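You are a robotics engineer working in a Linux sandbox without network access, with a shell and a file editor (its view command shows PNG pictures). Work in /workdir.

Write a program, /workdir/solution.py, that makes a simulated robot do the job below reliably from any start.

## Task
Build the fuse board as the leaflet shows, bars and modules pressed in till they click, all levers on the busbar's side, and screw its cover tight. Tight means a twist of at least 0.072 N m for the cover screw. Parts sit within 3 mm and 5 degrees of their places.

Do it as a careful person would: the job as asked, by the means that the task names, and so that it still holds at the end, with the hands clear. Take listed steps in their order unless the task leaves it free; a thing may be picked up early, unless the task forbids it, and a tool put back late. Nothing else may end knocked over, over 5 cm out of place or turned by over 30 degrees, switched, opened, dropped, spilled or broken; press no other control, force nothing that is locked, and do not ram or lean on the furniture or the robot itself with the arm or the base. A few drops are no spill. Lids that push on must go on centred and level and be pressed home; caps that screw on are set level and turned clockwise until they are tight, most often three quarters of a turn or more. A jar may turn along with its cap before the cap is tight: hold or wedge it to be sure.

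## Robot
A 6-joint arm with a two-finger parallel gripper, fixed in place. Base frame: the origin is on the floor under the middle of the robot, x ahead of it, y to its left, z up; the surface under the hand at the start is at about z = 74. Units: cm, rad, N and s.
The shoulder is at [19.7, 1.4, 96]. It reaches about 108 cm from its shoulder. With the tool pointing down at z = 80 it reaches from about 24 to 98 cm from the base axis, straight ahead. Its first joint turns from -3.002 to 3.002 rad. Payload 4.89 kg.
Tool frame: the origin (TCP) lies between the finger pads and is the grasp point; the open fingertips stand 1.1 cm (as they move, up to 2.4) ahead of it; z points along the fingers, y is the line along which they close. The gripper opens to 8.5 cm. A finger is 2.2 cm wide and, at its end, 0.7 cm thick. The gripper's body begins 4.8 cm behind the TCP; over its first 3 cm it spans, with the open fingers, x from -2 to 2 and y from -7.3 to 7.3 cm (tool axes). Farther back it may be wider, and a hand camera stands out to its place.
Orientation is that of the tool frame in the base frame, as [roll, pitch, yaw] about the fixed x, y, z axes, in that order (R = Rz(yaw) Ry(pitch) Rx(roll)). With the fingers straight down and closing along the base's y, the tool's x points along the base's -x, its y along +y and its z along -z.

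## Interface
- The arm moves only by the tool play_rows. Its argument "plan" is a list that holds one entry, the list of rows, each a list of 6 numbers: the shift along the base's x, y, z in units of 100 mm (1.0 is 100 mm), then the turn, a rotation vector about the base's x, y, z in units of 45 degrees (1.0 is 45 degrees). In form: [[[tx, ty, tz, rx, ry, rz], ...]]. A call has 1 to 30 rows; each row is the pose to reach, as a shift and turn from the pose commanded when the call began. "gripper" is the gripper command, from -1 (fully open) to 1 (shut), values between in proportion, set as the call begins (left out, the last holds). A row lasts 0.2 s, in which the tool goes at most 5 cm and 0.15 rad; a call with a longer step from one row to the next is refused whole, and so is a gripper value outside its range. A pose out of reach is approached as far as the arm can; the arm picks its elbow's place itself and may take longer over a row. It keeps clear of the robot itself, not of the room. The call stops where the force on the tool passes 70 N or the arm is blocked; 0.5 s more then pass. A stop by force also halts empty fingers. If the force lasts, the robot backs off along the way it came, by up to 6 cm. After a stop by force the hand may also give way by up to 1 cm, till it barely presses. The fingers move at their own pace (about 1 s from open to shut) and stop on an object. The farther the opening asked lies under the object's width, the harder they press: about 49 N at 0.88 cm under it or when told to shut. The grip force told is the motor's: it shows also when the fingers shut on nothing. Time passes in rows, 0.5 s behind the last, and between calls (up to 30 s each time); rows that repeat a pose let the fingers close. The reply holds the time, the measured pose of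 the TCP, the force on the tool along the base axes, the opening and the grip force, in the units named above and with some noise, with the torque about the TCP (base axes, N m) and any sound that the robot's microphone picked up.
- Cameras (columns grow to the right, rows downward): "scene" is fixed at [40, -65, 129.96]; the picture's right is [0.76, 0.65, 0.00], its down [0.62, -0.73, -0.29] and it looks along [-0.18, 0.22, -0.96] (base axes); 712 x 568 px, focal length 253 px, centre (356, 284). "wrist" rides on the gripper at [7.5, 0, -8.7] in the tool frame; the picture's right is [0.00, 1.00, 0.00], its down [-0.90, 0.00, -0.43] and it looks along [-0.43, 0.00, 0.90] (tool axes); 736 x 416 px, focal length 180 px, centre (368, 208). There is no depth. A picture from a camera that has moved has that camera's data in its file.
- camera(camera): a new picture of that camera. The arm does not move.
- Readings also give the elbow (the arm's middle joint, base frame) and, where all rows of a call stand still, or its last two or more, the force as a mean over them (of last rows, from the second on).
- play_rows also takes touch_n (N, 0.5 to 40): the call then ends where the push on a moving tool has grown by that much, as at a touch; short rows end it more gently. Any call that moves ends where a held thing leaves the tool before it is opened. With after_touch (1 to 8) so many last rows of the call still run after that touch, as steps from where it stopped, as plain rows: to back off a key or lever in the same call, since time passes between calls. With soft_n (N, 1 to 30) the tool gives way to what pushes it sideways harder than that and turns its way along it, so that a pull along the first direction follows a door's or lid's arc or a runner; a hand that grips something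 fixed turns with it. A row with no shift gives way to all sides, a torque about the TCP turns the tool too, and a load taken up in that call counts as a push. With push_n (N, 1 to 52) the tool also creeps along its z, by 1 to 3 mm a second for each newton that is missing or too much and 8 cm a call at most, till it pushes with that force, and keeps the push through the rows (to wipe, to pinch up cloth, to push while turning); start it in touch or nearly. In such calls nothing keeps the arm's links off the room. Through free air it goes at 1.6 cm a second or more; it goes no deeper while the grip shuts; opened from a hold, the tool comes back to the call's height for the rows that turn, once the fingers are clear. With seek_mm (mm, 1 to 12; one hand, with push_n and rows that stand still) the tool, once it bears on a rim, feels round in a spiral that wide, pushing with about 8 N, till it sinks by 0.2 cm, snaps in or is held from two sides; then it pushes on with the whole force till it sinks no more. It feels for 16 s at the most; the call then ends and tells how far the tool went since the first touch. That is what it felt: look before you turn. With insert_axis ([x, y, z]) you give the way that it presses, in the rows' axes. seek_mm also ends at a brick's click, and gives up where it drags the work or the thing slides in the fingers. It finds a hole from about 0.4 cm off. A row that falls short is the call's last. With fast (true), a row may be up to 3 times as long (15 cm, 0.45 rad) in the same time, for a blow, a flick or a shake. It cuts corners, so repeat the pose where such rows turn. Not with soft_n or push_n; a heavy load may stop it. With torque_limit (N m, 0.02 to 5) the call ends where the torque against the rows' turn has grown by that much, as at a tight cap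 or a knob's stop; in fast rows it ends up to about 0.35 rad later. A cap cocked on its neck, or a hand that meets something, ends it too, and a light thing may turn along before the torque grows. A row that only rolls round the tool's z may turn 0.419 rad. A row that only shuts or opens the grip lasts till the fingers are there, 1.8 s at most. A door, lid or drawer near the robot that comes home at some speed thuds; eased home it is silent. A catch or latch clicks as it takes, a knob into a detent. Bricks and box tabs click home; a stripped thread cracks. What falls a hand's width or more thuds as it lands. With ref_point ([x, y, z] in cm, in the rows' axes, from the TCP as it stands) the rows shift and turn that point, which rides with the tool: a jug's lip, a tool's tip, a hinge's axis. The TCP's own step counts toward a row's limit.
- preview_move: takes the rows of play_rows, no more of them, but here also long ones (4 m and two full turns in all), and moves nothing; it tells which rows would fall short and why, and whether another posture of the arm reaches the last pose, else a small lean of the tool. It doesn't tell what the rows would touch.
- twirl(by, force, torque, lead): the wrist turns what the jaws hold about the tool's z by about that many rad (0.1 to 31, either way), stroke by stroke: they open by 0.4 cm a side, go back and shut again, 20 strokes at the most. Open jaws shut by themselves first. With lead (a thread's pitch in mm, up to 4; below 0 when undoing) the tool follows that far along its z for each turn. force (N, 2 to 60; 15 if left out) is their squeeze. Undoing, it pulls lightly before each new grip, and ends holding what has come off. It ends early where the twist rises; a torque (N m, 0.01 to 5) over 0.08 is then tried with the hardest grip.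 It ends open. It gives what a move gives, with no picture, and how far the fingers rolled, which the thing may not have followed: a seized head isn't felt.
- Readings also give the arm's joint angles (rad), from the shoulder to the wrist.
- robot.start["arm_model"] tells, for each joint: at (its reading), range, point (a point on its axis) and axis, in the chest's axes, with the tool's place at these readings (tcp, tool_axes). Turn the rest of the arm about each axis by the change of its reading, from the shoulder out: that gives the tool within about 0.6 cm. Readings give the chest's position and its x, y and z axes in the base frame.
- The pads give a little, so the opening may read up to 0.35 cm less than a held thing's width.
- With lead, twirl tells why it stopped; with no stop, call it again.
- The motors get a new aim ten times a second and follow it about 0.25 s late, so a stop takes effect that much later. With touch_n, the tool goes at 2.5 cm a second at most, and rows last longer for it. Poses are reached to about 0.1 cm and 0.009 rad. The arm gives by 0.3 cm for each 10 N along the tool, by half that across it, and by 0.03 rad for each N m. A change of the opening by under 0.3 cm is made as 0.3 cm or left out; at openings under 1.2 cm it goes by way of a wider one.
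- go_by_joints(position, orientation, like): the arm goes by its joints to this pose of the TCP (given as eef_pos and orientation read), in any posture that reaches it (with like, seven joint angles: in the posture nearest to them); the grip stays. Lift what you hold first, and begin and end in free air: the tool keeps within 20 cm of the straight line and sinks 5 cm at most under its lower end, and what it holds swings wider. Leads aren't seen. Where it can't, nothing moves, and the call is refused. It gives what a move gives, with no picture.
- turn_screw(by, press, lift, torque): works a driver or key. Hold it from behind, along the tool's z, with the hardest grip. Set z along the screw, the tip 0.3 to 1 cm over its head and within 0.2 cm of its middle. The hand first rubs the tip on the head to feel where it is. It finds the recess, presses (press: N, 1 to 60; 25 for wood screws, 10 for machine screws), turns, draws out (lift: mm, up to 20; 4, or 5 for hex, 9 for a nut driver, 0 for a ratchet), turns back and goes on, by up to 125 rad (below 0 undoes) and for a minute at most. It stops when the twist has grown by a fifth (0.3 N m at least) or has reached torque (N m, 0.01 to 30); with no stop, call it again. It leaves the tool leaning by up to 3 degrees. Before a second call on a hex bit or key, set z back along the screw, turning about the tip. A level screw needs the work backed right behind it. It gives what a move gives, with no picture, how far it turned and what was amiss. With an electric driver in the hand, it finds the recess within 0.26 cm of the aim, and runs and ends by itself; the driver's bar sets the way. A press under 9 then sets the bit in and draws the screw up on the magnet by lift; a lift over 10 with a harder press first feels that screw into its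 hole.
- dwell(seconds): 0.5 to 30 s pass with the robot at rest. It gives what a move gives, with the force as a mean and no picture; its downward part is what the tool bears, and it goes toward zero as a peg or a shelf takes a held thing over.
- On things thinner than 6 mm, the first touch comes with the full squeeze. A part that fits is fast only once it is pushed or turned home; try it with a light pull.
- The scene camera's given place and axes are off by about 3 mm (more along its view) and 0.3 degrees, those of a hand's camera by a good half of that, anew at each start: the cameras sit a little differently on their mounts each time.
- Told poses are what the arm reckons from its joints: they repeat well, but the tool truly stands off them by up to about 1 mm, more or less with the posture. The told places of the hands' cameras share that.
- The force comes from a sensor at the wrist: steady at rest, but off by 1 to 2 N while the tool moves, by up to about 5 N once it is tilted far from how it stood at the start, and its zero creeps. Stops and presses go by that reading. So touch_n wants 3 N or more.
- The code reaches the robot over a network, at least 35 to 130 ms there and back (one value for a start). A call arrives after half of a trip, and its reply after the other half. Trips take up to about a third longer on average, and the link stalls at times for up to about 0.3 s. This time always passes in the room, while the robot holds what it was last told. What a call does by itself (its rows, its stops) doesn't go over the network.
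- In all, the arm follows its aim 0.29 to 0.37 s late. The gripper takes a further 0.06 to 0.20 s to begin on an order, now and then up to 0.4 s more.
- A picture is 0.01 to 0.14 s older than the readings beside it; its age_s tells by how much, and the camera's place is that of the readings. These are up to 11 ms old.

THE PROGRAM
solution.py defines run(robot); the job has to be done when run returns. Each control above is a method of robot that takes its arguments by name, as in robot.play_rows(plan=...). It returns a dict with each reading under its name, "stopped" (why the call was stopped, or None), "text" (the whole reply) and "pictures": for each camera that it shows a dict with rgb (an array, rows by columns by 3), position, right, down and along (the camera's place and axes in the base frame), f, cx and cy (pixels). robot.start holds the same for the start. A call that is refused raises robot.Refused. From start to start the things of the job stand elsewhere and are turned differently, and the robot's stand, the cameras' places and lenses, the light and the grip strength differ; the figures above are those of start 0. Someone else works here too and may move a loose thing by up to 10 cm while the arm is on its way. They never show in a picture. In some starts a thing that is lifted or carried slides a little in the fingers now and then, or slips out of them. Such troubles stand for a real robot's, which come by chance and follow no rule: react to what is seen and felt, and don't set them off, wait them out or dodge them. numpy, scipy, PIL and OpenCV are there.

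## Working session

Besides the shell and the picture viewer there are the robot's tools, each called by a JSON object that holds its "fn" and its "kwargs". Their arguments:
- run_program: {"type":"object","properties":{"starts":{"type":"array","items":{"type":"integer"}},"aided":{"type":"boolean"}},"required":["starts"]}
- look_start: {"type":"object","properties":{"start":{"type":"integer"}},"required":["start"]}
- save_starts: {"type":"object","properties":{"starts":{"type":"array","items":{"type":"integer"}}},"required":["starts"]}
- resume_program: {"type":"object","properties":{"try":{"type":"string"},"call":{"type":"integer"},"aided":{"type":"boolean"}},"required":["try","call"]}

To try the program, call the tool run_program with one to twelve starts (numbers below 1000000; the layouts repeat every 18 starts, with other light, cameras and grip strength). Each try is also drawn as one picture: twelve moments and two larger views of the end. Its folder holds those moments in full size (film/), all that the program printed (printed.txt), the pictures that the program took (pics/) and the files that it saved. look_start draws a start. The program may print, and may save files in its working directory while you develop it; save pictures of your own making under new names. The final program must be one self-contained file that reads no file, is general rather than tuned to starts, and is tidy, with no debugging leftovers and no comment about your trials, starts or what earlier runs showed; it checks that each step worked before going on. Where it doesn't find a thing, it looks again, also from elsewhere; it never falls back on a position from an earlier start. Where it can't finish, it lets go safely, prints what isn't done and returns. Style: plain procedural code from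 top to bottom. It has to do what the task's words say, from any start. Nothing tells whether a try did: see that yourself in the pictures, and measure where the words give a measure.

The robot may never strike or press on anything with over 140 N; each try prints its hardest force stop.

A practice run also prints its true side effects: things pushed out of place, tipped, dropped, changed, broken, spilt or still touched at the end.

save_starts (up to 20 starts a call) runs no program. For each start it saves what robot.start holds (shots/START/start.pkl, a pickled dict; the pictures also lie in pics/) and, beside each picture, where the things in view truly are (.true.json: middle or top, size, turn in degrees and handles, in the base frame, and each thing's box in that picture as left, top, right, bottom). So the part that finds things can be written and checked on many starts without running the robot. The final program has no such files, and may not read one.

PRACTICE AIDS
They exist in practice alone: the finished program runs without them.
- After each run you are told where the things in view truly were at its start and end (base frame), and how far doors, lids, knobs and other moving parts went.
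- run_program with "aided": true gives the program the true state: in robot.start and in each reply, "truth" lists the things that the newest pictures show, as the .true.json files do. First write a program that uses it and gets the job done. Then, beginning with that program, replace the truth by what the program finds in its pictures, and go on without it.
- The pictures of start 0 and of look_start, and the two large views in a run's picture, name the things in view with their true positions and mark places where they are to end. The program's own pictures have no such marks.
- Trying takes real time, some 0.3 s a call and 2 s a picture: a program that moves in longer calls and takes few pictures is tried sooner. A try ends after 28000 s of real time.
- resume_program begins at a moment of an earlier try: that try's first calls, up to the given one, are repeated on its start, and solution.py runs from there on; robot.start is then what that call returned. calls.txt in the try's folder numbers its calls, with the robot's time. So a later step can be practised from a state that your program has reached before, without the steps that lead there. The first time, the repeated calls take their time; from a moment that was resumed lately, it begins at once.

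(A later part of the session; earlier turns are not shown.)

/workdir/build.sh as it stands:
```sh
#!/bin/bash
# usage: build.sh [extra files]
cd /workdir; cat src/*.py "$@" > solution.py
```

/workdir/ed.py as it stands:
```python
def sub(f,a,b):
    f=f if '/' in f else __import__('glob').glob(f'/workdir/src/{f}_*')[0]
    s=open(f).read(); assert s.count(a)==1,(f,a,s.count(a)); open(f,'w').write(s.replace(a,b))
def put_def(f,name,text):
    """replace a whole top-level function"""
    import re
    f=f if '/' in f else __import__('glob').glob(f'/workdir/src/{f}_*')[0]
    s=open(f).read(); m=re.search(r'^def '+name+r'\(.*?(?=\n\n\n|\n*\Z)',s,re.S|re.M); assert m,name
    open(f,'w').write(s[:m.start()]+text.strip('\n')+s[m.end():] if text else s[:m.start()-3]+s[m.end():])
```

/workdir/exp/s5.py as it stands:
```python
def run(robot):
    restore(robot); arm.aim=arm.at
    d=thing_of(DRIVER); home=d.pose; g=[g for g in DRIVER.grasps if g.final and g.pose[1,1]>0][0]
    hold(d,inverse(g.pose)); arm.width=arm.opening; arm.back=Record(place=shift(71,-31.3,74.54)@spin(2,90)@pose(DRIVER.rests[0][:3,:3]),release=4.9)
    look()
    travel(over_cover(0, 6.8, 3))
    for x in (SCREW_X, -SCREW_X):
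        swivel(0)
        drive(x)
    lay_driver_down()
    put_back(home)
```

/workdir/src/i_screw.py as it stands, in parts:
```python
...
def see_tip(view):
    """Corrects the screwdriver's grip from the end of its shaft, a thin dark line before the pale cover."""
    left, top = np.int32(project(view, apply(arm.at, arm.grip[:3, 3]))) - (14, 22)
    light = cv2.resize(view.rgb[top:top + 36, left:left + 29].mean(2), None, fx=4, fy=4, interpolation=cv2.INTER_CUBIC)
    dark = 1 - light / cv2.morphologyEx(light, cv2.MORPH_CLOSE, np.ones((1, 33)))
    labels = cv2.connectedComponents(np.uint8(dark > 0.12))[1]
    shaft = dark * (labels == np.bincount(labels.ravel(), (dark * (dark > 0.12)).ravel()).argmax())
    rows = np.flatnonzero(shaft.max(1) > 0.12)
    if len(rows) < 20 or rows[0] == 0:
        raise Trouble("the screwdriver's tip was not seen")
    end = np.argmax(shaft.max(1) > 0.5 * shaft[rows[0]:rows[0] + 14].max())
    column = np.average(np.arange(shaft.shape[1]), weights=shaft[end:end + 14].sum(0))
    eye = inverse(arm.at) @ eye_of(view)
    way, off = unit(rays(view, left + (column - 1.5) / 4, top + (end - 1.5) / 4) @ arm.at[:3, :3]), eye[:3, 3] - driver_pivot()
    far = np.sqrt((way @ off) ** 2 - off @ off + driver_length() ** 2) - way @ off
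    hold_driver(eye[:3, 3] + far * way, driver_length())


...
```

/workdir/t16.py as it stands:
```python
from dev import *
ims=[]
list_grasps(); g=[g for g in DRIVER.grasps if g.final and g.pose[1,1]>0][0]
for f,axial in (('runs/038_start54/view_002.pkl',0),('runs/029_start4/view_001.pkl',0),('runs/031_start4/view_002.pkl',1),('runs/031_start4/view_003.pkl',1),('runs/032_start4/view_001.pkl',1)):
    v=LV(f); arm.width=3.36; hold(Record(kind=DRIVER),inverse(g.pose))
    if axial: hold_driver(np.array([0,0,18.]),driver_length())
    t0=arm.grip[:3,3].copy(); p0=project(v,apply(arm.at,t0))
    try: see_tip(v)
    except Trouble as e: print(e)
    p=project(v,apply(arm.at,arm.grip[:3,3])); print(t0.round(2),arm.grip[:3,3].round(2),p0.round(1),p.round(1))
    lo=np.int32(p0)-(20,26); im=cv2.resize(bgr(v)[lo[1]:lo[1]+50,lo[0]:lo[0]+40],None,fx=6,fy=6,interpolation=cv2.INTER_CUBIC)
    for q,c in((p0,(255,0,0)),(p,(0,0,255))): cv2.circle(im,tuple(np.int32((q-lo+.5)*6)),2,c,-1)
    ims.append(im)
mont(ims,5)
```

View /workdir/v/o.png

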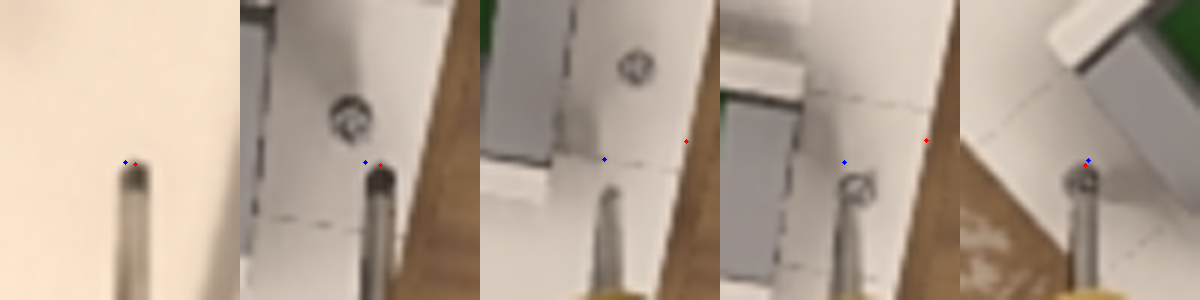

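```bash
cd /workdir && python - <<'E'
from ed import *
sub('i','''- (14, 22)
    light = cv2.resize(view.rgb[top:top + 36, left:left + 29].mean(2), None, fx=4, fy=4, interpolation=cv2.INTER_CUBIC)
    dark = 1 - light / cv2.morphologyEx(light, cv2.MORPH_CLOSE, np.ones((1, 33)))
    labels = cv2.connectedComponents(np.uint8(dark > 0.12))[1]
    shaft = dark * (labels == np.bincount(labels.ravel(), (dark * (dark > 0.12)).ravel()).argmax())
    rows = np.flatnonzero(shaft.max(1) > 0.12)
''','''- (20, 22)
    light = cv2.resize(view.rgb[top:top + 38, left:left + 41].mean(2), None, fx=4, fy=4, interpolation=cv2.INTER_CUBIC)
    dark = 1 - light / cv2.morphologyEx(light, cv2.MORPH_CLOSE, np.ones((1, 33)))
    middle = 48 + gaussian_filter1d(dark[-32:].sum(0), 4)[48:-48].argmax()
    dark *= (abs(np.arange(dark.shape[1]) - middle) < 14) & (dark > 0.08)
    labels = cv2.connectedComponents(np.uint8(dark > 0))[1]
    shaft = dark * (labels == np.bincount(labels.ravel(), dark.ravel()).argmax())
    rows = np.flatnonzero(shaft.any(1))
''')
sub('i','len(rows) < 20 or','len(rows) < 16 or')
E
python t16.py; ./build.sh exp/trace.py exp/res.py exp/s5.py
```

```text
[ 8.5   0.   15.84] [ 8.47  0.2  15.86] [366.5 112.6] [368.1 112.9]
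[ 8.5   0.   15.84] [ 8.43  0.3  15.88] [367.4 112.5] [369.8 113.1]
[ 0.    0.   18.16] [-0.76  0.12 18.15] [367.2 176. ] [368.  180.9]
[ 0.    0.   18.16] [-0.35  0.07 18.16] [367.3 175.7] [367.7 177.9]
[ 0.    0.   18.16] [-0.14 -0.06 18.16] [367.9 176.2] [367.5 177.1]
```

{"fn": "resume_program", "kwargs": {"try": "036_start54", "call": 1202}}

```text
start 54: the program crashed; ended at 2958 s after 101 calls; force stops 0; side effects: fb driver is still touched; picture: runs/039_start54/film.png
truly, at the start (base frame, cm): fuse board case middle [63.1, -48.6, 77.7], turned 126.0 degrees; cable entry middle [54.0, -28.2, 75.7], turned -23.0 degrees; cable entry middle [68.0, -10.4, 75.7], turned 38.0 degrees; fuse board cover middle [85.8, -29.3, 75.3], turned -132.0 degrees; earth bar middle [20.3, -69.7, 74.6], turned 73.0 degrees; neutral bar middle [14.8, -64.8, 74.6], turned 38.0 degrees; busbar middle [45.0, -35.2, 75.3], turned -138.0 degrees; main switch middle [32.8, -51.9, 75.8], turned 105.0 degrees; earth leakage switch middle [32.7, -86.7, 75.8], turned -102.0 degrees; orange lever breaker middle [30.7, -67.8, 77.9], turned -133.0 degrees; orange lever breaker middle [42.9, -59.6, 77.9], turned -122.0 degrees; blue lever breaker middle [52.2, -62.1, 77.9], turned -132.0 degrees; blue lever breaker middle [44.4, -71.5, 77.9], turned -148.0 degrees; green lever breaker middle [48.7, -84.2, 77.9], turned -166.0 degrees; green lever breaker middle [37.9, -63.3, 77.9], turned -145.0 degrees; blanking module middle [65.5, -23.0, 74.9], turned 29.0 degrees
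truly, at the end (base frame, cm): fuse board case middle [62.4, -47.3, 77.7], turned 128.0 degrees; cable entry middle [50.9, -48.6, 79.7], turned -52.0 degrees; cable entry middle [58.4, -58.0, 79.7], turned -52.0 degrees; fuse board cover middle [62.4, -47.4, 81.9], turned 128.0 degrees; main switch middle [57.5, -40.9, 80.4], turned 128.0 degrees; earth leakage switch middle [59.7, -43.7, 80.4], turned 127.0 degrees; orange lever breaker middle [62.4, -47.3, 80.4], turned 128.0 degrees; orange lever breaker middle [61.3, -45.8, 80.4], turned 128.0 degrees; blue lever breaker middle [63.5, -48.7, 80.4], turned 128.0 degrees; blue lever breaker middle [64.6, -50.1, 80.4], turned 128.0 degrees; green lever breaker middle [66.8, -53.0, 80.4], turned 128.0 degrees; green lever breaker middle [65.7, -51.5, 80.4], turned 128.0 degrees; blanking module middle [67.9, -54.4, 80.0], turned 128.0 degrees; cover screw middle [80.1, 1.0, 74.3], turned 75.0 degrees; yellow screwdriver middle [55.6, -38.2, 93.0], turned 126.0 degrees; fuse board leaflet middle [81.9, -70.9, 87.3], turned -132.0 degrees
Traceback (most recent call last):
  File "solution.py", line 1633, in run
    drive(x)
    ~~~~~^^^
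  File "solution.py", line 1559, in g
    try: r=f(*a,**k)
           ~^^^^^^^^
  File "solution.py", line 1458, in drive
    raise Trouble("a screw did not get tight")
<run_path>.Trouble: a screw did not get tight
```

```bash
cd /workdir && ./lg 039 0 99999 420
```

```text
1170 see_tip tip [ 8.44 0.18 15.88] lean 30.3 len 16.72 w 3.36 view 2
1170 refit case True 0.7 view 2 moved [-0. 0.01] 0.1 
1173 touch 2.15 over aim; z 25.82 F [-1.9 0.4 0.8]
1173 stand_on_cover tip [ 8.51 0.18 16.01] lean 30.3 len 16.87 w 3.36 view 2
1181 see_tip tip [ 0.07 0.05 18.32] lean 0.2 len 16.87 w 3.26 view 3
1181 refit case True 0.64 view 3 moved [0.01 0.04] 0.1 
1183 touch 1.71 over aim; z 25.73 F [-1.5 1.3 1.2]
1183 stand_on_cover tip [ 0.06 0.05 18.03] lean 0.2 len 16.58 w 3.26 view 3
1184 swivel tip [ 0.06 0.05 18.03] lean 0.2 len 16.58 w 3.26 view 3
1187 . [ 56.05 -39.13 99.08] F [-1.1 1.5 1.8] w 3.26 the twist has grown []
1187 0.02 -0.65 [11.64 -0. 7.05] [-1.1 1.5 1.8] 3.26 {'stopped': 'the twist has grown', 'turned': 0.0} : 0.0 | stopped: the twist has grown 62.87387943267822
1192 . [ 56.03 -39.16 99.05] F [-1.3 1. 2.2] w 3.26 the twist has grown []
1192 0.00 -0.68 [11.64 -0.02 7.02] [-1.3 1. 2.2] 3.26 {'stopped': 'the twist has grown', 'turned': 0.0} : 0.0 | stopped: the twist has grown 78.40815591812134
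1197 . [ 56.11 -39.16 99.05] F [-1.6 0.8 2.3] w 3.26 the twist has grown []
1197 0.01 -0.68 [11.62 -0. 7.02] [-1.6 0.8 2.3] 3.26 {'stopped': 'the twist has grown', 'turned': 0.0} : 0.0 | stopped: the twist has grown 93.83324074745178
1202 . [ 56.11 -39.15 99.06] F [-1.8 1.3 1.6] w 3.26 the twist has grown []
1202 0.00 -0.67 [ 1.163e+01 -1.000e-02 7.030e+00] [-1.8 1.3 1.6] 3.26 {'stopped': 'the twist has grown', 'turned': 0.0} : 0.0 | stopped: the twist has grown 108.75454902648926
1206 . [ 56.15 -39.15 99.07] F [-1. 0.9 1.4] w 3.26 the twist has grown []
1206 0.01 -0.66 [11.62 -0. 7.04] [-1. 0.9 1.4] 3.26 {'stopped': 'the twist has grown', 'turned': 0.0} : 0.0 | stopped: the twist has grown 124.89869737625122
1211 . [ 56.08 -39.3 99.06] F [-1.2 1. 2.3] w 3.26 the twist has grown []
1211 0.01 -0.67 [ 1.159e+01 -1.000e-02 7.030e+00] [-1.2 1. 2.3] 3.26 {'stopped': 'the twist has grown', 'turned': 0.0} : 0.0 | stopped: the twist has grown 144.88064694404602
1214 . [ 56.13 -39.26 99.08] F [-0.8 0.7 1.6] w 3.26 the twist has grown []
1214 0.01 -0.65 [11.6 0.02 7.05] [-0.8 0.7 1.6] 3.26 {'stopped': 'the twist has grown', 'turned': 0.0} : 0.0 | stopped: the twist has grown 162.67123889923096
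1217 . [ 56.18 -39.27 99.06] F [-1.4 1. 0.9] w 3.26 the twist has grown []
1217 0.03 -0.67 [11.54 -0.02 7.03] [-1.4 1. 0.9] 3.26 {'stopped': 'the twist has grown', 'turned': 0.0} : 0.0 | stopped: the twist has grown 188.25233840942383
1220 . [ 56.23 -39.27 98.8 ] F [-1. 2.2 2.8] w 3.26 the twist has grown []
1220 0.06 -0.93 [11.47 0.03 6.77] [-1. 2.2 2.8] 3.26 {'stopped': 'the twist has grown', 'turned': 0.035} | turned: 0.035 | stopped: the twist has grown 211.0795590877533
1225 . [ 56.22 -38.94 101.82] F [ -0.79 1.47 -26.23] w 3.2 no touch within 4 cm []
1225 0.07 2.09 [11.33 -0.15 9.79] [ -0.79 1.47 -26.23] 3.2 {'stopped': 'no touch within 4 cm', 'turned': 0.0} , 1.0]] | turned: 0.0 | stopped: no touch within 4 cm 246.88333415985107
1228 . [ 56.22 -38.8 108.75] F [-1.37 1.7 -4.54] w 3.2 no touch within 4 cm []
1228 0.03 9.02 [11.74 0.12 16.72] [-1.37 1.7 -4.54] 3.2 {'stopped': 'no touch within 4 cm', 'turned': 0.0} : 0.0 | stopped: no touch within 4 cm 262.28256487846375
1233 . [ 56.04 -39.51 99.87] F [-1.77 1.46 3.1 ] w 3.2 the bit has found no recess []
1233 0.00 0.14 [11.37 0.35 7.84] [-1.77 1.46 3.1 ] 3.2 {'stopped': 'the bit has found no recess', 'turned': 0.0} : 0.0 | stopped: the bit has found no recess 356.6182978153229
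1238 . [ 56.08 -39.52 99.85] F [-1.91 1.23 2.69] w 3.2 the bit has found no recess []
1238 0.02 0.12 [11.4 0.21 7.82] [-1.91 1.23 2.69] 3.2 {'stopped': 'the bit has found no recess', 'turned': 0.0} : 0.0 | stopped: the bit has found no recess 452.3530430793762
1243 . [ 55.93 -39.04 99.07] F [-1.4 1.7 1.3] w 3.2 the twist has grown []
1243 0.05 -0.66 [11.9 0.24 7.04] [-1.4 1.7 1.3] 3.2 {'stopped': 'the twist has grown', 'turned': 0.035} : 0.035 | stopped: the twist has grown 473.80803632736206
1246 . [ 56.05 -39.02 99.02] F [-1.8 1.1 2. ] w 3.2 the twist has grown []
1246 0.03 -0.71 [11.82 0.2 6.99] [-1.8 1.1 2. ] 3.2 {'stopped': 'the twist has grown', 'turned': 0.035} : 0.035 | stopped: the twist has grown 493.9777081012726
1250 . [ 55.95 -39.02 99. ] F [-1.6 2.3 1.6] w 3.2 the twist has grown []
1250 0.07 -0.73 [11.78 0.22 6.97] [-1.6 2.3 1.6] 3.2 {'stopped': 'the twist has grown', 'turned': 0.035} : 0.035 | stopped: the twist has grown 516.602192401886
1253 . [ 56.06 -39.07 99.03] F [-2.5 1.3 1.4] w 3.2 the twist has grown []
1253 0.00 -0.70 [11.72 0.24 7. ] [-2.5 1.3 1.4] 3.2 {'stopped': 'the twist has grown', 'turned': 0.035} | turned: 0.035 | stopped: the twist has grown 537.3725357055664
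1257 . [ 56.23 -39.01 99.03] F [-2.4 1.4 1.5] w 3.2 the twist has grown []
1257 0.08 -0.70 [11.67 0.23 7. ] [-2.4 1.4 1.5] 3.2 {'stopped': 'the twist has grown', 'turned': 0.035} , 1.0]] | turned: 0.035 | stopped: the twist has grown 562.8328835964203
1261 . [ 56. -39.11 99.03] F [-2.3 1.9 1.1] w 3.2 the twist has grown []
1261 0.06 -0.70 [11.59 0.23 7. ] [-2.3 1.9 1.1] 3.2 {'stopped': 'the twist has grown', 'turned': 0.035} | turned: 0.035 | stopped: the twist has grown 588.3818140029907
1265 . [ 56.29 -39.14 99.04] F [-2.3 1.9 1.8] w 3.2 the twist has grown []
1265 0.01 -0.69 [11.53 0.21 7.01] [-2.3 1.9 1.8] 3.2 {'stopped': 'the twist has grown', 'turned': 0.279} | turned: 0.279 | stopped: the twist has grown 611.2459807395935
1266 drive TROUBLE a screw did not get tight
```

```bash
cd /workdir && ls && wc -l src/*.py && cat src/a_head.py src/b_arm.py
```

```text
build.sh
crop.py
dev.py
ed.py
exp
f1.py
f2.py
f2m.py
f3.py
f4.py
fitdev.py
lf.py
lg
log.txt
meas.py
mkres.py
pics
runs
shots
solution.py
src
st1.py
st2.py
st3.py
start0
starts.txt
sumlog.py
t1.py
t10.py
t11.py
t12.py
t13.py
t14.py
t15.py
t16.py
t17.py
t18.py
t19.py
t2.py
t20.py
t3.py
t4.py
t5.py
t6.py
t7.py
t8.py
t9.py
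v
view.py
  142 src/a_head.py
  186 src/b_arm.py
  113 src/c_parts.py
  300 src/d_vision.py
  221 src/e_world.py
  145 src/f_plan.py
  137 src/g_moves.py
  113 src/h_fit.py
  129 src/i_screw.py
   41 src/z_run.py
 1527 total
"""Builds the fuse board. Lengths are in cm; poses are 4 x 4 matrices in the base frame."""
from functools import lru_cache

import cv2
import numpy as np
from scipy.ndimage import distance_transform_edt, gaussian_filter1d
from scipy.spatial.transform import Rotation

UP = np.array([0.0, 0.0, 1.0])
AXES = np.eye(3)
NO_BOXES = np.zeros((0, 15))


class Record:
    """A few named values."""

    def __init__(self, **values):
        self.__dict__.update(values)


class Trouble(Exception):
    """A step did not work out."""


arm, world = Record(), Record()


# ---------------------------------------------------------------- geometry

def pose(turn=AXES, place=(0, 0, 0)):
    T = np.eye(4)
    T[:3, :3], T[:3, 3] = turn, place
    return T


def shift(x=0.0, y=0.0, z=0.0):
    return pose(place=(x, y, z))


def spin(axis, degrees):
    c, s = np.cos(np.radians(degrees)), np.sin(np.radians(degrees))
    i, j = (axis + 1) % 3, (axis + 2) % 3
    T = np.eye(4)
    T[i, i], T[i, j], T[j, i], T[j, j] = c, -s, s, c
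    return T


def inverse(T):
    return pose(T[:3, :3].T, -T[:3, :3].T @ T[:3, 3])


def apply(T, points):
    return np.asarray(points, float) @ T[:3, :3].T + T[:3, 3]


def unit(v):
    return np.asarray(v, float) / np.linalg.norm(v)


def rotation_vector(R):
    return Rotation.from_matrix(R).as_rotvec()


def rotation_matrix(v):
    return Rotation.from_rotvec(v).as_matrix()


def degrees_between(A, B):
    return np.degrees(np.linalg.norm(rotation_vector(A[:3, :3] @ B[:3, :3].T)))


def distance(A, B):
    return np.linalg.norm(A[:3, 3] - B[:3, 3])


def raised(T, height):
    return shift(z=height) @ T


def swung(T, centre, degrees):
    """T turned about the upright line through the centre."""
    return pose(place=centre) @ spin(2, degrees) @ pose(place=-centre) @ T


def heading(v):
    return np.degrees(np.arctan2(v[1], v[0]))


def solids(bounds, T=np.eye(4)):
    """Boxes given by their two corners, as rows of centre, half size and axes, placed at T."""
    bounds = np.asarray(bounds, float).reshape(-1, 2, 3)
    axes = np.tile(T[:3, :3].ravel(), (len(bounds), 1))
    return np.hstack([apply(T, bounds.mean(1)), abs(bounds[:, 1] - bounds[:, 0]) / 2, axes])


def moved(T, boxes):
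    axes = T[:3, :3] @ boxes[:, 6:].reshape(-1, 3, 3)
    return np.hstack([apply(T, boxes[:, :3]), boxes[:, 3:6], axes.reshape(-1, 9)])


def extent(boxes):
    """Half size of each box along the base axes."""
    return (abs(boxes[:, 6:].reshape(-1, 3, 3)) * boxes[:, None, 3:6]).sum(2)


def corners_of(boxes):
    signs = np.indices((2, 2, 2)).reshape(3, -1).T * 2 - 1
    return boxes[:, None, :3] + signs * boxes[:, None, 3:6] @ boxes[:, 6:].reshape(-1, 3, 3).transpose(0, 2, 1)


def lowest(boxes):
    return (boxes[:, 2] - extent(boxes)[:, 2]).min()


def gap(A, B, most=3.0):
    """The least distance between two sets of boxes, by separating axes; below 0 where they overlap."""
    if not len(A) or not len(B):
        return most
    apart = abs(A[:, None, :3] - B[None, :, :3]) - extent(A)[:, None] - extent(B)[None]
    i, j = np.nonzero(apart.max(2) < most)
    if not len(i):
        return most
    a, b = A[i, 6:].reshape(-1, 3, 3), B[j, 6:].reshape(-1, 3, 3)
    ea, eb = a.transpose(0, 2, 1), b.transpose(0, 2, 1)
    axes = np.concatenate([ea, eb, np.cross(ea[:, :, None], eb[:, None]).reshape(-1, 9, 3)], 1)
    length = np.linalg.norm(axes, axis=2)
    room = abs(axes @ (A[i, :3] - B[j, :3])[:, :, None]) - abs(axes @ a) @ A[i, 3:6, None] - abs(axes @ b) @ B[j, 3:6, None]
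    room = np.where(length > 0.05, room[:, :, 0] / np.maximum(length, 0.05), -np.inf)
    return min(most, room.max(1).min())


def first_hit(starts, ways, boxes, skin=0.0):
    """For each ray, after how many lengths of its way it enters a box, and which box that is."""
    if not len(boxes):
        return np.full(len(ways), np.inf), np.zeros(len(ways), int)
    axes = boxes[:, 6:].reshape(-1, 3, 3).transpose(0, 2, 1)
    start = (axes @ np.atleast_2d(starts).T - axes @ boxes[:, :3, None]).astype(np.float32)
    pace = 1 / ((axes @ ways.T).astype(np.float32) + np.float32(1e-9))
    middle, spread = -start * pace, (boxes[:, 3:6, None] + skin).astype(np.float32) * abs(pace)
    enter, leave = (middle - spread).max(1), (middle + spread).min(1)
    enter[(enter >= leave) | (leave <= 0)] = np.inf
    return enter.min(0), enter.argmin(0)

# ---------------------------------------------------------------- the arm and its hand

UPPER_ARM, FOREARM, WRIST_SIDE, WRIST_OUT, TOOL_LENGTH = 42.5, 39.2, 13.4, 10.0, 24.2
JOINT_LOW = np.array([-1.84, -1.6, 0.22, -1.1, 0.22, -2.98])
JOINT_HIGH = np.array([2.9, 1.9, 2.75, 4.7, 2.9, 2.98])
FLIP = np.diag([-1.0, 1.0, -1.0])
FULL_OPENING = 8.52
PAD = 1.1
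SPRING = 0.03
CAMERA = np.array([7.5, 0.0, -8.7])


def joints_for(T):
    """The six joint angles that put the tool at T (one pose or many), the elbow up; the arm is straight where T is too far."""
    x, y, z = np.moveaxis(T[..., :3, 3] - TOOL_LENGTH * T[..., :3, 2] - arm.base, -1, 0)
    out = np.sqrt(np.maximum(x ** 2 + y ** 2 - WRIST_SIDE ** 2, 1.0))
    q1 = np.arctan2(y, x) - np.arctan2(WRIST_SIDE, out)
    R = np.moveaxis(T[..., :3, :3] @ FLIP, (-2, -1), (0, 1))
    ahead, aside = np.cos(q1) * R[0] + np.sin(q1) * R[1], np.cos(q1) * R[1] - np.sin(q1) * R[0]
    pitch, roll, q6 = np.arctan2(ahead[2], R[2, 2]), -np.arcsin(np.clip(aside[2], -1, 1)), -np.arctan2(aside[0], aside[1])
    out, high = out - WRIST_OUT * np.cos(pitch), z + WRIST_OUT * np.sin(pitch)
    q3 = np.arccos(np.clip((out ** 2 + high ** 2 - UPPER_ARM ** 2 - FOREARM ** 2) / (2 * UPPER_ARM * FOREARM), -1, 1))
    q2 = np.arctan2(out, high) - np.arctan2(FOREARM * np.sin(q3), UPPER_ARM + FOREARM * np.cos(q3))
    return np.stack([q1, q2, q3, q2 + q3 - pitch, np.pi / 2 - roll, q6], -1)


def links_at(q):
    """Frames of the forearm's end, of the wrist's middle and of the tool at these joint angles."""
    d = np.degrees(q)
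    forearm = (pose(place=arm.base) @ spin(2, d[0]) @ spin(1, d[1]) @ shift(z=UPPER_ARM)
               @ spin(1, d[2]) @ shift(z=FOREARM))
    wrist = forearm @ spin(1, -d[3]) @ shift(y=WRIST_SIDE)
    return forearm, wrist, wrist @ shift(x=WRIST_OUT) @ spin(0, 90 - d[4]) @ pose(FLIP) @ spin(2, d[5]) @ shift(z=TOOL_LENGTH)


def reachable(T):
    q = joints_for(T)
    return ((q > JOINT_LOW) & (q < JOINT_HIGH)).all(-1)


def strain(T):
    """Grows as the joints near their limits and as the tool leans."""
    q = joints_for(T)
    return np.exp(-3 * np.minimum(q - JOINT_LOW, JOINT_HIGH - q)).sum(-1) + 1 + T[..., 2, 2]


def fingertip(opening):
    """How far the fingertips stand ahead of the TCP."""
    return np.sqrt(5.715 ** 2 - ((opening - 1.1) / 2) ** 2) - 3.255


def pads(opening):
    y, z = opening / 2, fingertip(opening)
    return solids([[(-PAD, s * y, z - 3.75), (PAD, s * (y + 0.7), z)] for s in (-1, 1)])


@lru_cache(maxsize=200)
def hand(opening):
    """The gripper's outline in the tool frame."""
    y, z = opening / 2, fingertip(opening)
    bounds = [[(-2, -4.2, -10.3), (2, 4.2, -7)], [(-2, -2.5, -7), (2, 2.5, -4.8)],
              [(-5.7, -1.8, -13.2), (-3, 1.8, -8.4)], [(3, -0.8, -13.6), (7.5, 0.8, -11)]]
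    parts = [pads(opening), solids([(-1.75, -1.8, -3.4), (1.75, 1.8, -0.1)], pose(place=CAMERA) @ spin(1, -25.5))]
    parts += [solids([(-3.9, -1.6, -29), (3.9, 1.6, -10.2)], spin(2, a)) for a in (0, 45, 90, 135)]
    for s in (-1, 1):
        bounds += [[(-0.8, s * y, z - 3.9), (0.8, s * (y + 1.25), z - 0.6)]]
        knuckle, elbow = (y + 2.2, z - 5.0), (5.9 + 0.6 * min(opening / 4, 1), -7.0 - 0.31 * opening)
        for start, end, half_x, half in (((1.3, -7.8), (y + 0.75, z - 4.3), 2.0, 0.6), (knuckle, elbow, 1.3, 0.85),
                                         ((y + 0.8, z - 4.7), knuckle, 1.3, 0.7), ((3.1, -8.4), elbow, 1.0, 0.85)):
            way = np.subtract(end, start) * (s, 1)
            along = shift(0, s * start[0], start[1]) @ spin(0, heading(way))
            parts.append(solids([(-half_x, -half, -half), (half_x, np.linalg.norm(way) + half, half)], along))
    return np.vstack(parts + [solids(bounds)])


def arm_outline(T):
    forearm, wrist, _ = links_at(joints_for(T))
    return np.vstack([solids([(-4, -5.5, -FOREARM), (4, 7, 4)], forearm), solids([(-5.5, -7, -4), (14, 4, 4)], wrist)])


def tool_down(place, camera_heading):
    """The tool pointing straight down, with its camera on the side given in degrees."""
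    return pose(place=place) @ spin(2, camera_heading + 180) @ pose(FLIP)


def note(reply):
    arm.reply = reply
    arm.at = pose(Rotation.from_euler("xyz", reply["orientation"]).as_matrix(), reply["eef_pos"])
    arm.opening = reply["gripper_width"]
    arm.force = np.array(reply.get("mean force", reply["contact_force"]))
    arm.heard += " ".join(line for line in reply["text"].splitlines() if line.startswith("heard"))


def play(poses, **options):
    """Moves the tool through the poses, one to a row. Returns whether it got to the last one."""
    for first in range(0, len(poses), 30):
        part = poses[first:first + 30]
        rows = [np.r_[(T[:3, 3] - arm.aim[:3, 3]) / 10, rotation_vector(T[:3, :3] @ arm.aim[:3, :3].T) / (np.pi / 4)].tolist()
                for T in part]
        try:
            note(arm.robot.play_rows(plan=[rows], **options))
        except arm.robot.Refused as refusal:
            raise Trouble(f"a move was refused: {refusal}")
        if arm.reply["stopped"] or "out of reach" in arm.reply["text"]:
            arm.aim = arm.at
            return False
        arm.aim = part[-1]
    return True


def line(A, B, step=4.0):
    way, turn = B[:3, 3] - A[:3, 3], rotation_vector(B[:3, :3] @ A[:3, :3].T)
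    count = max(1, int(np.ceil(max(np.linalg.norm(way) / step, np.linalg.norm(turn) / 0.12))))
    return [pose(rotation_matrix(turn * k / count) @ A[:3, :3], A[:3, 3] + way * k / count) for k in range(1, count + 1)]


def glide(T, step=4.0):
    return play(line(arm.aim, T, step) + [T])


def settle(T):
    """Brings the tool to T in free air. The arm moves in steps of 1 mm and half a degree; a greater miss is taken out."""
    for _ in range(3):
        glide(T, 1.0)
        if abs(arm.at - T)[:3, 3].max() < 0.085 and np.degrees(abs(rotation_vector(arm.at[:3, :3] @ T[:3, :3].T))).max() < 0.35:
            return
        arm.aim = arm.at


def feel(T, newtons=5.0, step=0.4):
    """Moves slowly to T. Returns whether the tool touched something on its way."""
    start = arm.aim[:3, 3]
    if play(line(arm.aim, T, step), touch_n=newtons):
        return False
    if "row's line" in arm.reply["text"]:
        way = unit(T[:3, 3] - start)
        arm.aim = pose(T[:3, :3], start + way * (way @ (arm.at[:3, 3] - start)))
    return True


def set_opening(opening, rows=1):
    play([arm.aim] * rows, gripper=float(np.clip(1 - 2 * opening / FULL_OPENING, -1, 1)))


def grasping_outline():
    """The hand with what it holds, in the tool frame."""
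    return np.vstack([hand(arm.opening), arm.load])


def above(T, outline, level):
    """T raised till the outline, given in the tool frame, and the wrist are over the level."""
    return raised(T, max(0.0, level - min(lowest(moved(T, outline)), lowest(arm_outline(T)))))


def hover(T):
    """T raised till the hand and its load pass over everything."""
    return above(T, grasping_outline(), free_level())


def route(A, B):
    """Poses from A up over everything, across by the joints, and down to B."""
    outline, level = grasping_outline(), free_level()
    tall = np.vstack([NO_BOXES] + [moved(t.pose, t.kind.bulk) for t in world.things if t.kind is LEAFLET])

    def inside(T):
        for _ in range(20):
            if joints_for(T)[2] > JOINT_LOW[2] and gap(np.vstack([moved(T, outline), arm_outline(T)]), tall) >= 3:
                break
            T = shift(*1.5 * unit((arm.base - T[:3, 3]) * (1, 1, 0))) @ T
        return T

    first, last = above(A, outline, level), above(B, outline, level)
    start, end = joints_for(first), joints_for(last)
    count = int(np.ceil(abs(end - start).max() / 0.1))
    corners = [inside(above(links_at(start + (end - start) * k / count)[2], outline, level)) for k in range(1, count)]
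    poses = []
    for corner in [first, first] + corners + [last, last, B]:
        poses += line(poses[-1] if poses else A, corner)
    return poses


def travel(T):
    """Takes the tool and its load to T by way of free air."""
    if not play(route(arm.aim, T)):
        raise Trouble("the arm was stopped on its way: " + str(arm.reply["stopped"] or "out of reach"))
```

```bash
cd /workdir && cat src/i_screw.py src/z_run.py && ls runs | tail -12
```

```text
# ---------------------------------------------------------------- driving the screws

TIGHT = 0.072


def driver_pivot():
    """The point between the pads that the held screwdriver's axis passes through, in the tool frame."""
    return np.array([0, 0, fingertip(arm.width) - 0.9])


def hold_driver(tip, length):
    """Notes that the held screwdriver points at a place in the tool frame, and how far its tip is from the pivot."""
    back = unit(driver_pivot() - tip)
    x = unit(np.cross(arm.grip[:3, 1], back))
    hold(arm.held, pose(np.column_stack([x, np.cross(back, x), back]), driver_pivot() - length * back))


def driver_length():
    return np.linalg.norm(arm.grip[:3, 3] - driver_pivot())


def see_tip(view):
    """Corrects the screwdriver's grip from the end of its shaft, a thin dark line before the pale cover."""
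    left, top = np.int32(project(view, apply(arm.at, arm.grip[:3, 3]))) - (20, 22)
    light = cv2.resize(view.rgb[top:top + 38, left:left + 41].mean(2), None, fx=4, fy=4, interpolation=cv2.INTER_CUBIC)
    dark = 1 - light / cv2.morphologyEx(light, cv2.MORPH_CLOSE, np.ones((1, 33)))
    middle = 48 + gaussian_filter1d(dark[-32:].sum(0), 4)[48:-48].argmax()
    dark *= (abs(np.arange(dark.shape[1]) - middle) < 14) & (dark > 0.08)
    labels = cv2.connectedComponents(np.uint8(dark > 0))[1]
    shaft = dark * (labels == np.bincount(labels.ravel(), dark.ravel()).argmax())
    rows = np.flatnonzero(shaft.any(1))
    if len(rows) < 16 or rows[0] == 0:
        raise Trouble("the screwdriver's tip was not seen")
    end = np.argmax(shaft.max(1) > 0.5 * shaft[rows[0]:rows[0] + 14].max())
    column = np.average(np.arange(shaft.shape[1]), weights=shaft[end:end + 14].sum(0))
    eye = inverse(arm.at) @ eye_of(view)
    way, off = unit(rays(view, left + (column - 1.5) / 4, top + (end - 1.5) / 4) @ arm.at[:3, :3]), eye[:3, 3] - driver_pivot()
    far = np.sqrt((way @ off) ** 2 - off @ off + driver_length() ** 2) - way @ off
    hold_driver(eye[:3, 3] + far * way, driver_length())


def over_cover(x, y, height):
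    """The tool pose that holds the screwdriver upright so high over a spot of the cover, with the camera on the robot's side."""
    tip = apply(world.case.pose, (x, y, COVER_TOP + height))
    turn = tool_down(tip, heading(arm.base - tip))[:3, :3]
    turn = Rotation.align_vectors(UP, turn @ arm.grip[:3, 2])[0].as_matrix() @ turn
    return pose(turn, tip - turn @ arm.grip[:3, 3])


def stand_on_cover():
    """Sets the screwdriver upright on the plain half of the cover, and so finds where its tip is."""
    check_hold()
    settle(over_cover(0, 6.8, 3))
    view = look()
    see_tip(view)
    if not refit(world.case, view):
        raise Trouble("the case is no longer where it was seen")
    T = over_cover(0, 6.8, 0)
    settle(raised(T, 2.5))
    if not feel(raised(T, -2), 4, 0.15):
        raise Trouble("the screwdriver did not meet the cover")
    hold_driver(arm.grip[:3, 3], driver_length() + height_over(T))


def swivel(lean):
    """Lets the screwdriver turn between the loosened fingers, its tip on the cover, till it leans so many degrees off the tool's axis."""
    for _ in range(4):
        stand_on_cover()
        back, pivot = arm.grip[:3, 2], pose(place=driver_pivot())
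        turn = np.degrees(np.arctan2(-back[0], -back[2])) - lean
        if abs(turn) < 1.2:
            break
        set_opening(arm.opening - 0.28, 3)
        glide(raised(arm.aim, -0.55), 0.3)
        start, upright = arm.aim, arm.at @ arm.grip
        play([start @ pivot @ spin(1, a) @ inverse(pivot) for a in np.linspace(0, turn, 3 + int(abs(turn) / 2))])
        set_opening(0, 3)
        hold_driver(apply(inverse(arm.at), upright[:3, 3]), driver_length())
        glide(raised(arm.aim, 2), 0.5)
    glide(raised(arm.aim, 2), 0.5)


def drive(x):
    """Turns one screw till the twist is well over what counts as tight, with its head down on the cover."""
    T, beside, misses = over_cover(x, 0, 0), over_cover(x, 5, 2), 0
    glide(beside)
    for _ in range(20):
        settle(raised(along_case(T, *1.6 * np.array(TAPS[misses % 7])), 1.2))
        unloaded = arm.reply["torque"][2]
        note(arm.robot.turn_screw(by=60, press=10, lift=4, torque=3 * TIGHT))
        arm.aim = arm.at
        check_hold()
        twist, height = abs(arm.reply["torque"][2] - unloaded), height_over(T)
        log(f"{twist:.2f} {height:.2f}", apply(inverse(world.case.pose)@arm.at, arm.grip[:3, 3]).round(2), arm.force, arm.opening, {k: v for k, v in arm.reply.items() if k in ("turned", "stopped")}, arm.reply["text"].split("chest axes")[1][60:].replace("\n"," | "), time.time()-LOG.t0)
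        glide(raised(arm.aim, 1.2 - height), 0.5)
        if twist > 1.5 * TIGHT and height < 0.3:
            glide(beside, 1.0)
            return
    raise Trouble("a screw did not get tight")


def tighten():
    """Takes the screwdriver up, turns it in line with the tool, and drives both screws home."""
    case, driver = world.case, thing_of(DRIVER)
    locate(case)
    fetch(driver, [case.pose @ shift(0, 6.8, COVER_TOP + 3) @ spin(2, turn) for turn in range(0, 360, 15)], True)
    travel(over_cover(0, 6.8, 3))
    for x in (SCREW_X, -SCREW_X):
        swivel(0)
        drive(x)
    lay_driver_down()


def lay_driver_down():
    """Turns the screwdriver back to how it was taken, and lays it down there."""
    travel(over_cover(0, 6.8, 3))
    swivel(DRIVER_LEAN)
    put(arm.back.place, arm.back.release)


def put_back(home):
    driver = thing_of(DRIVER)
    transfer = fetch(driver, [home], False)
    put(transfer.place, transfer.release)
    locate(driver)
    if np.linalg.norm(middle_of(driver) - apply(home, DRIVER.middle)) > 3 or degrees_between(driver.pose, home) > 20:
        raise Trouble("the screwdriver rolled off its place")


def begin(robot):
    arm.robot, arm.heard = robot, ""
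    hold(None, None)
    list_grasps()
    arm.base = np.array(robot.start["chest position"]) + 6 * np.array(robot.start["chest axes"][0])
    note(robot.start)
    arm.aim = arm.at
    world.bench, world.headroom, world.things = 74.0, 20.0, []
    world.whim, world.dice = 0.0, np.random.default_rng(0)
    world.mount = {"wrist": np.eye(4), "scene": np.eye(4)}
    world.tints = {"wrist": [], "scene": []}
    world.views = [view_of(camera, picture) for camera, picture in robot.start["pictures"].items()]
    swing = np.degrees(-1.5 - joints_for(arm.at)[0])
    if swing > 0:
        play([swung(arm.aim, arm.base, a) for a in np.linspace(0, swing, int(swing / 3) + 2)[1:]])


def persist(job, *details):
    """Does a job, trying again in a slightly different way after each trouble."""
    for attempt in range(7):
        world.whim = 0.3 * attempt
        try:
            return job(*details)
        except Trouble as trouble:
            print(f"Trouble: {trouble}.")
            recover()
    raise Trouble("it failed too often")


def run(robot):
    begin(robot)
    jobs = [("finding the parts", survey)] + [(f"fitting the {step.kind.name}", install, step) for step in STEPS]
    for done, (_, job, *details) in enumerate(jobs):
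        try:
            persist(job, *details)
        except Trouble:
            print("Not done: " + ", ".join(name for name, *_ in jobs[done:]) + ".")
            return
    print("The fuse board is built and its cover is screwed tight.")
031_start4
032_start4
033_start54
033_start58
033_start61
033_start65
034_start54
035_start54
036_start54
037_start54
038_start54
039_start54
```

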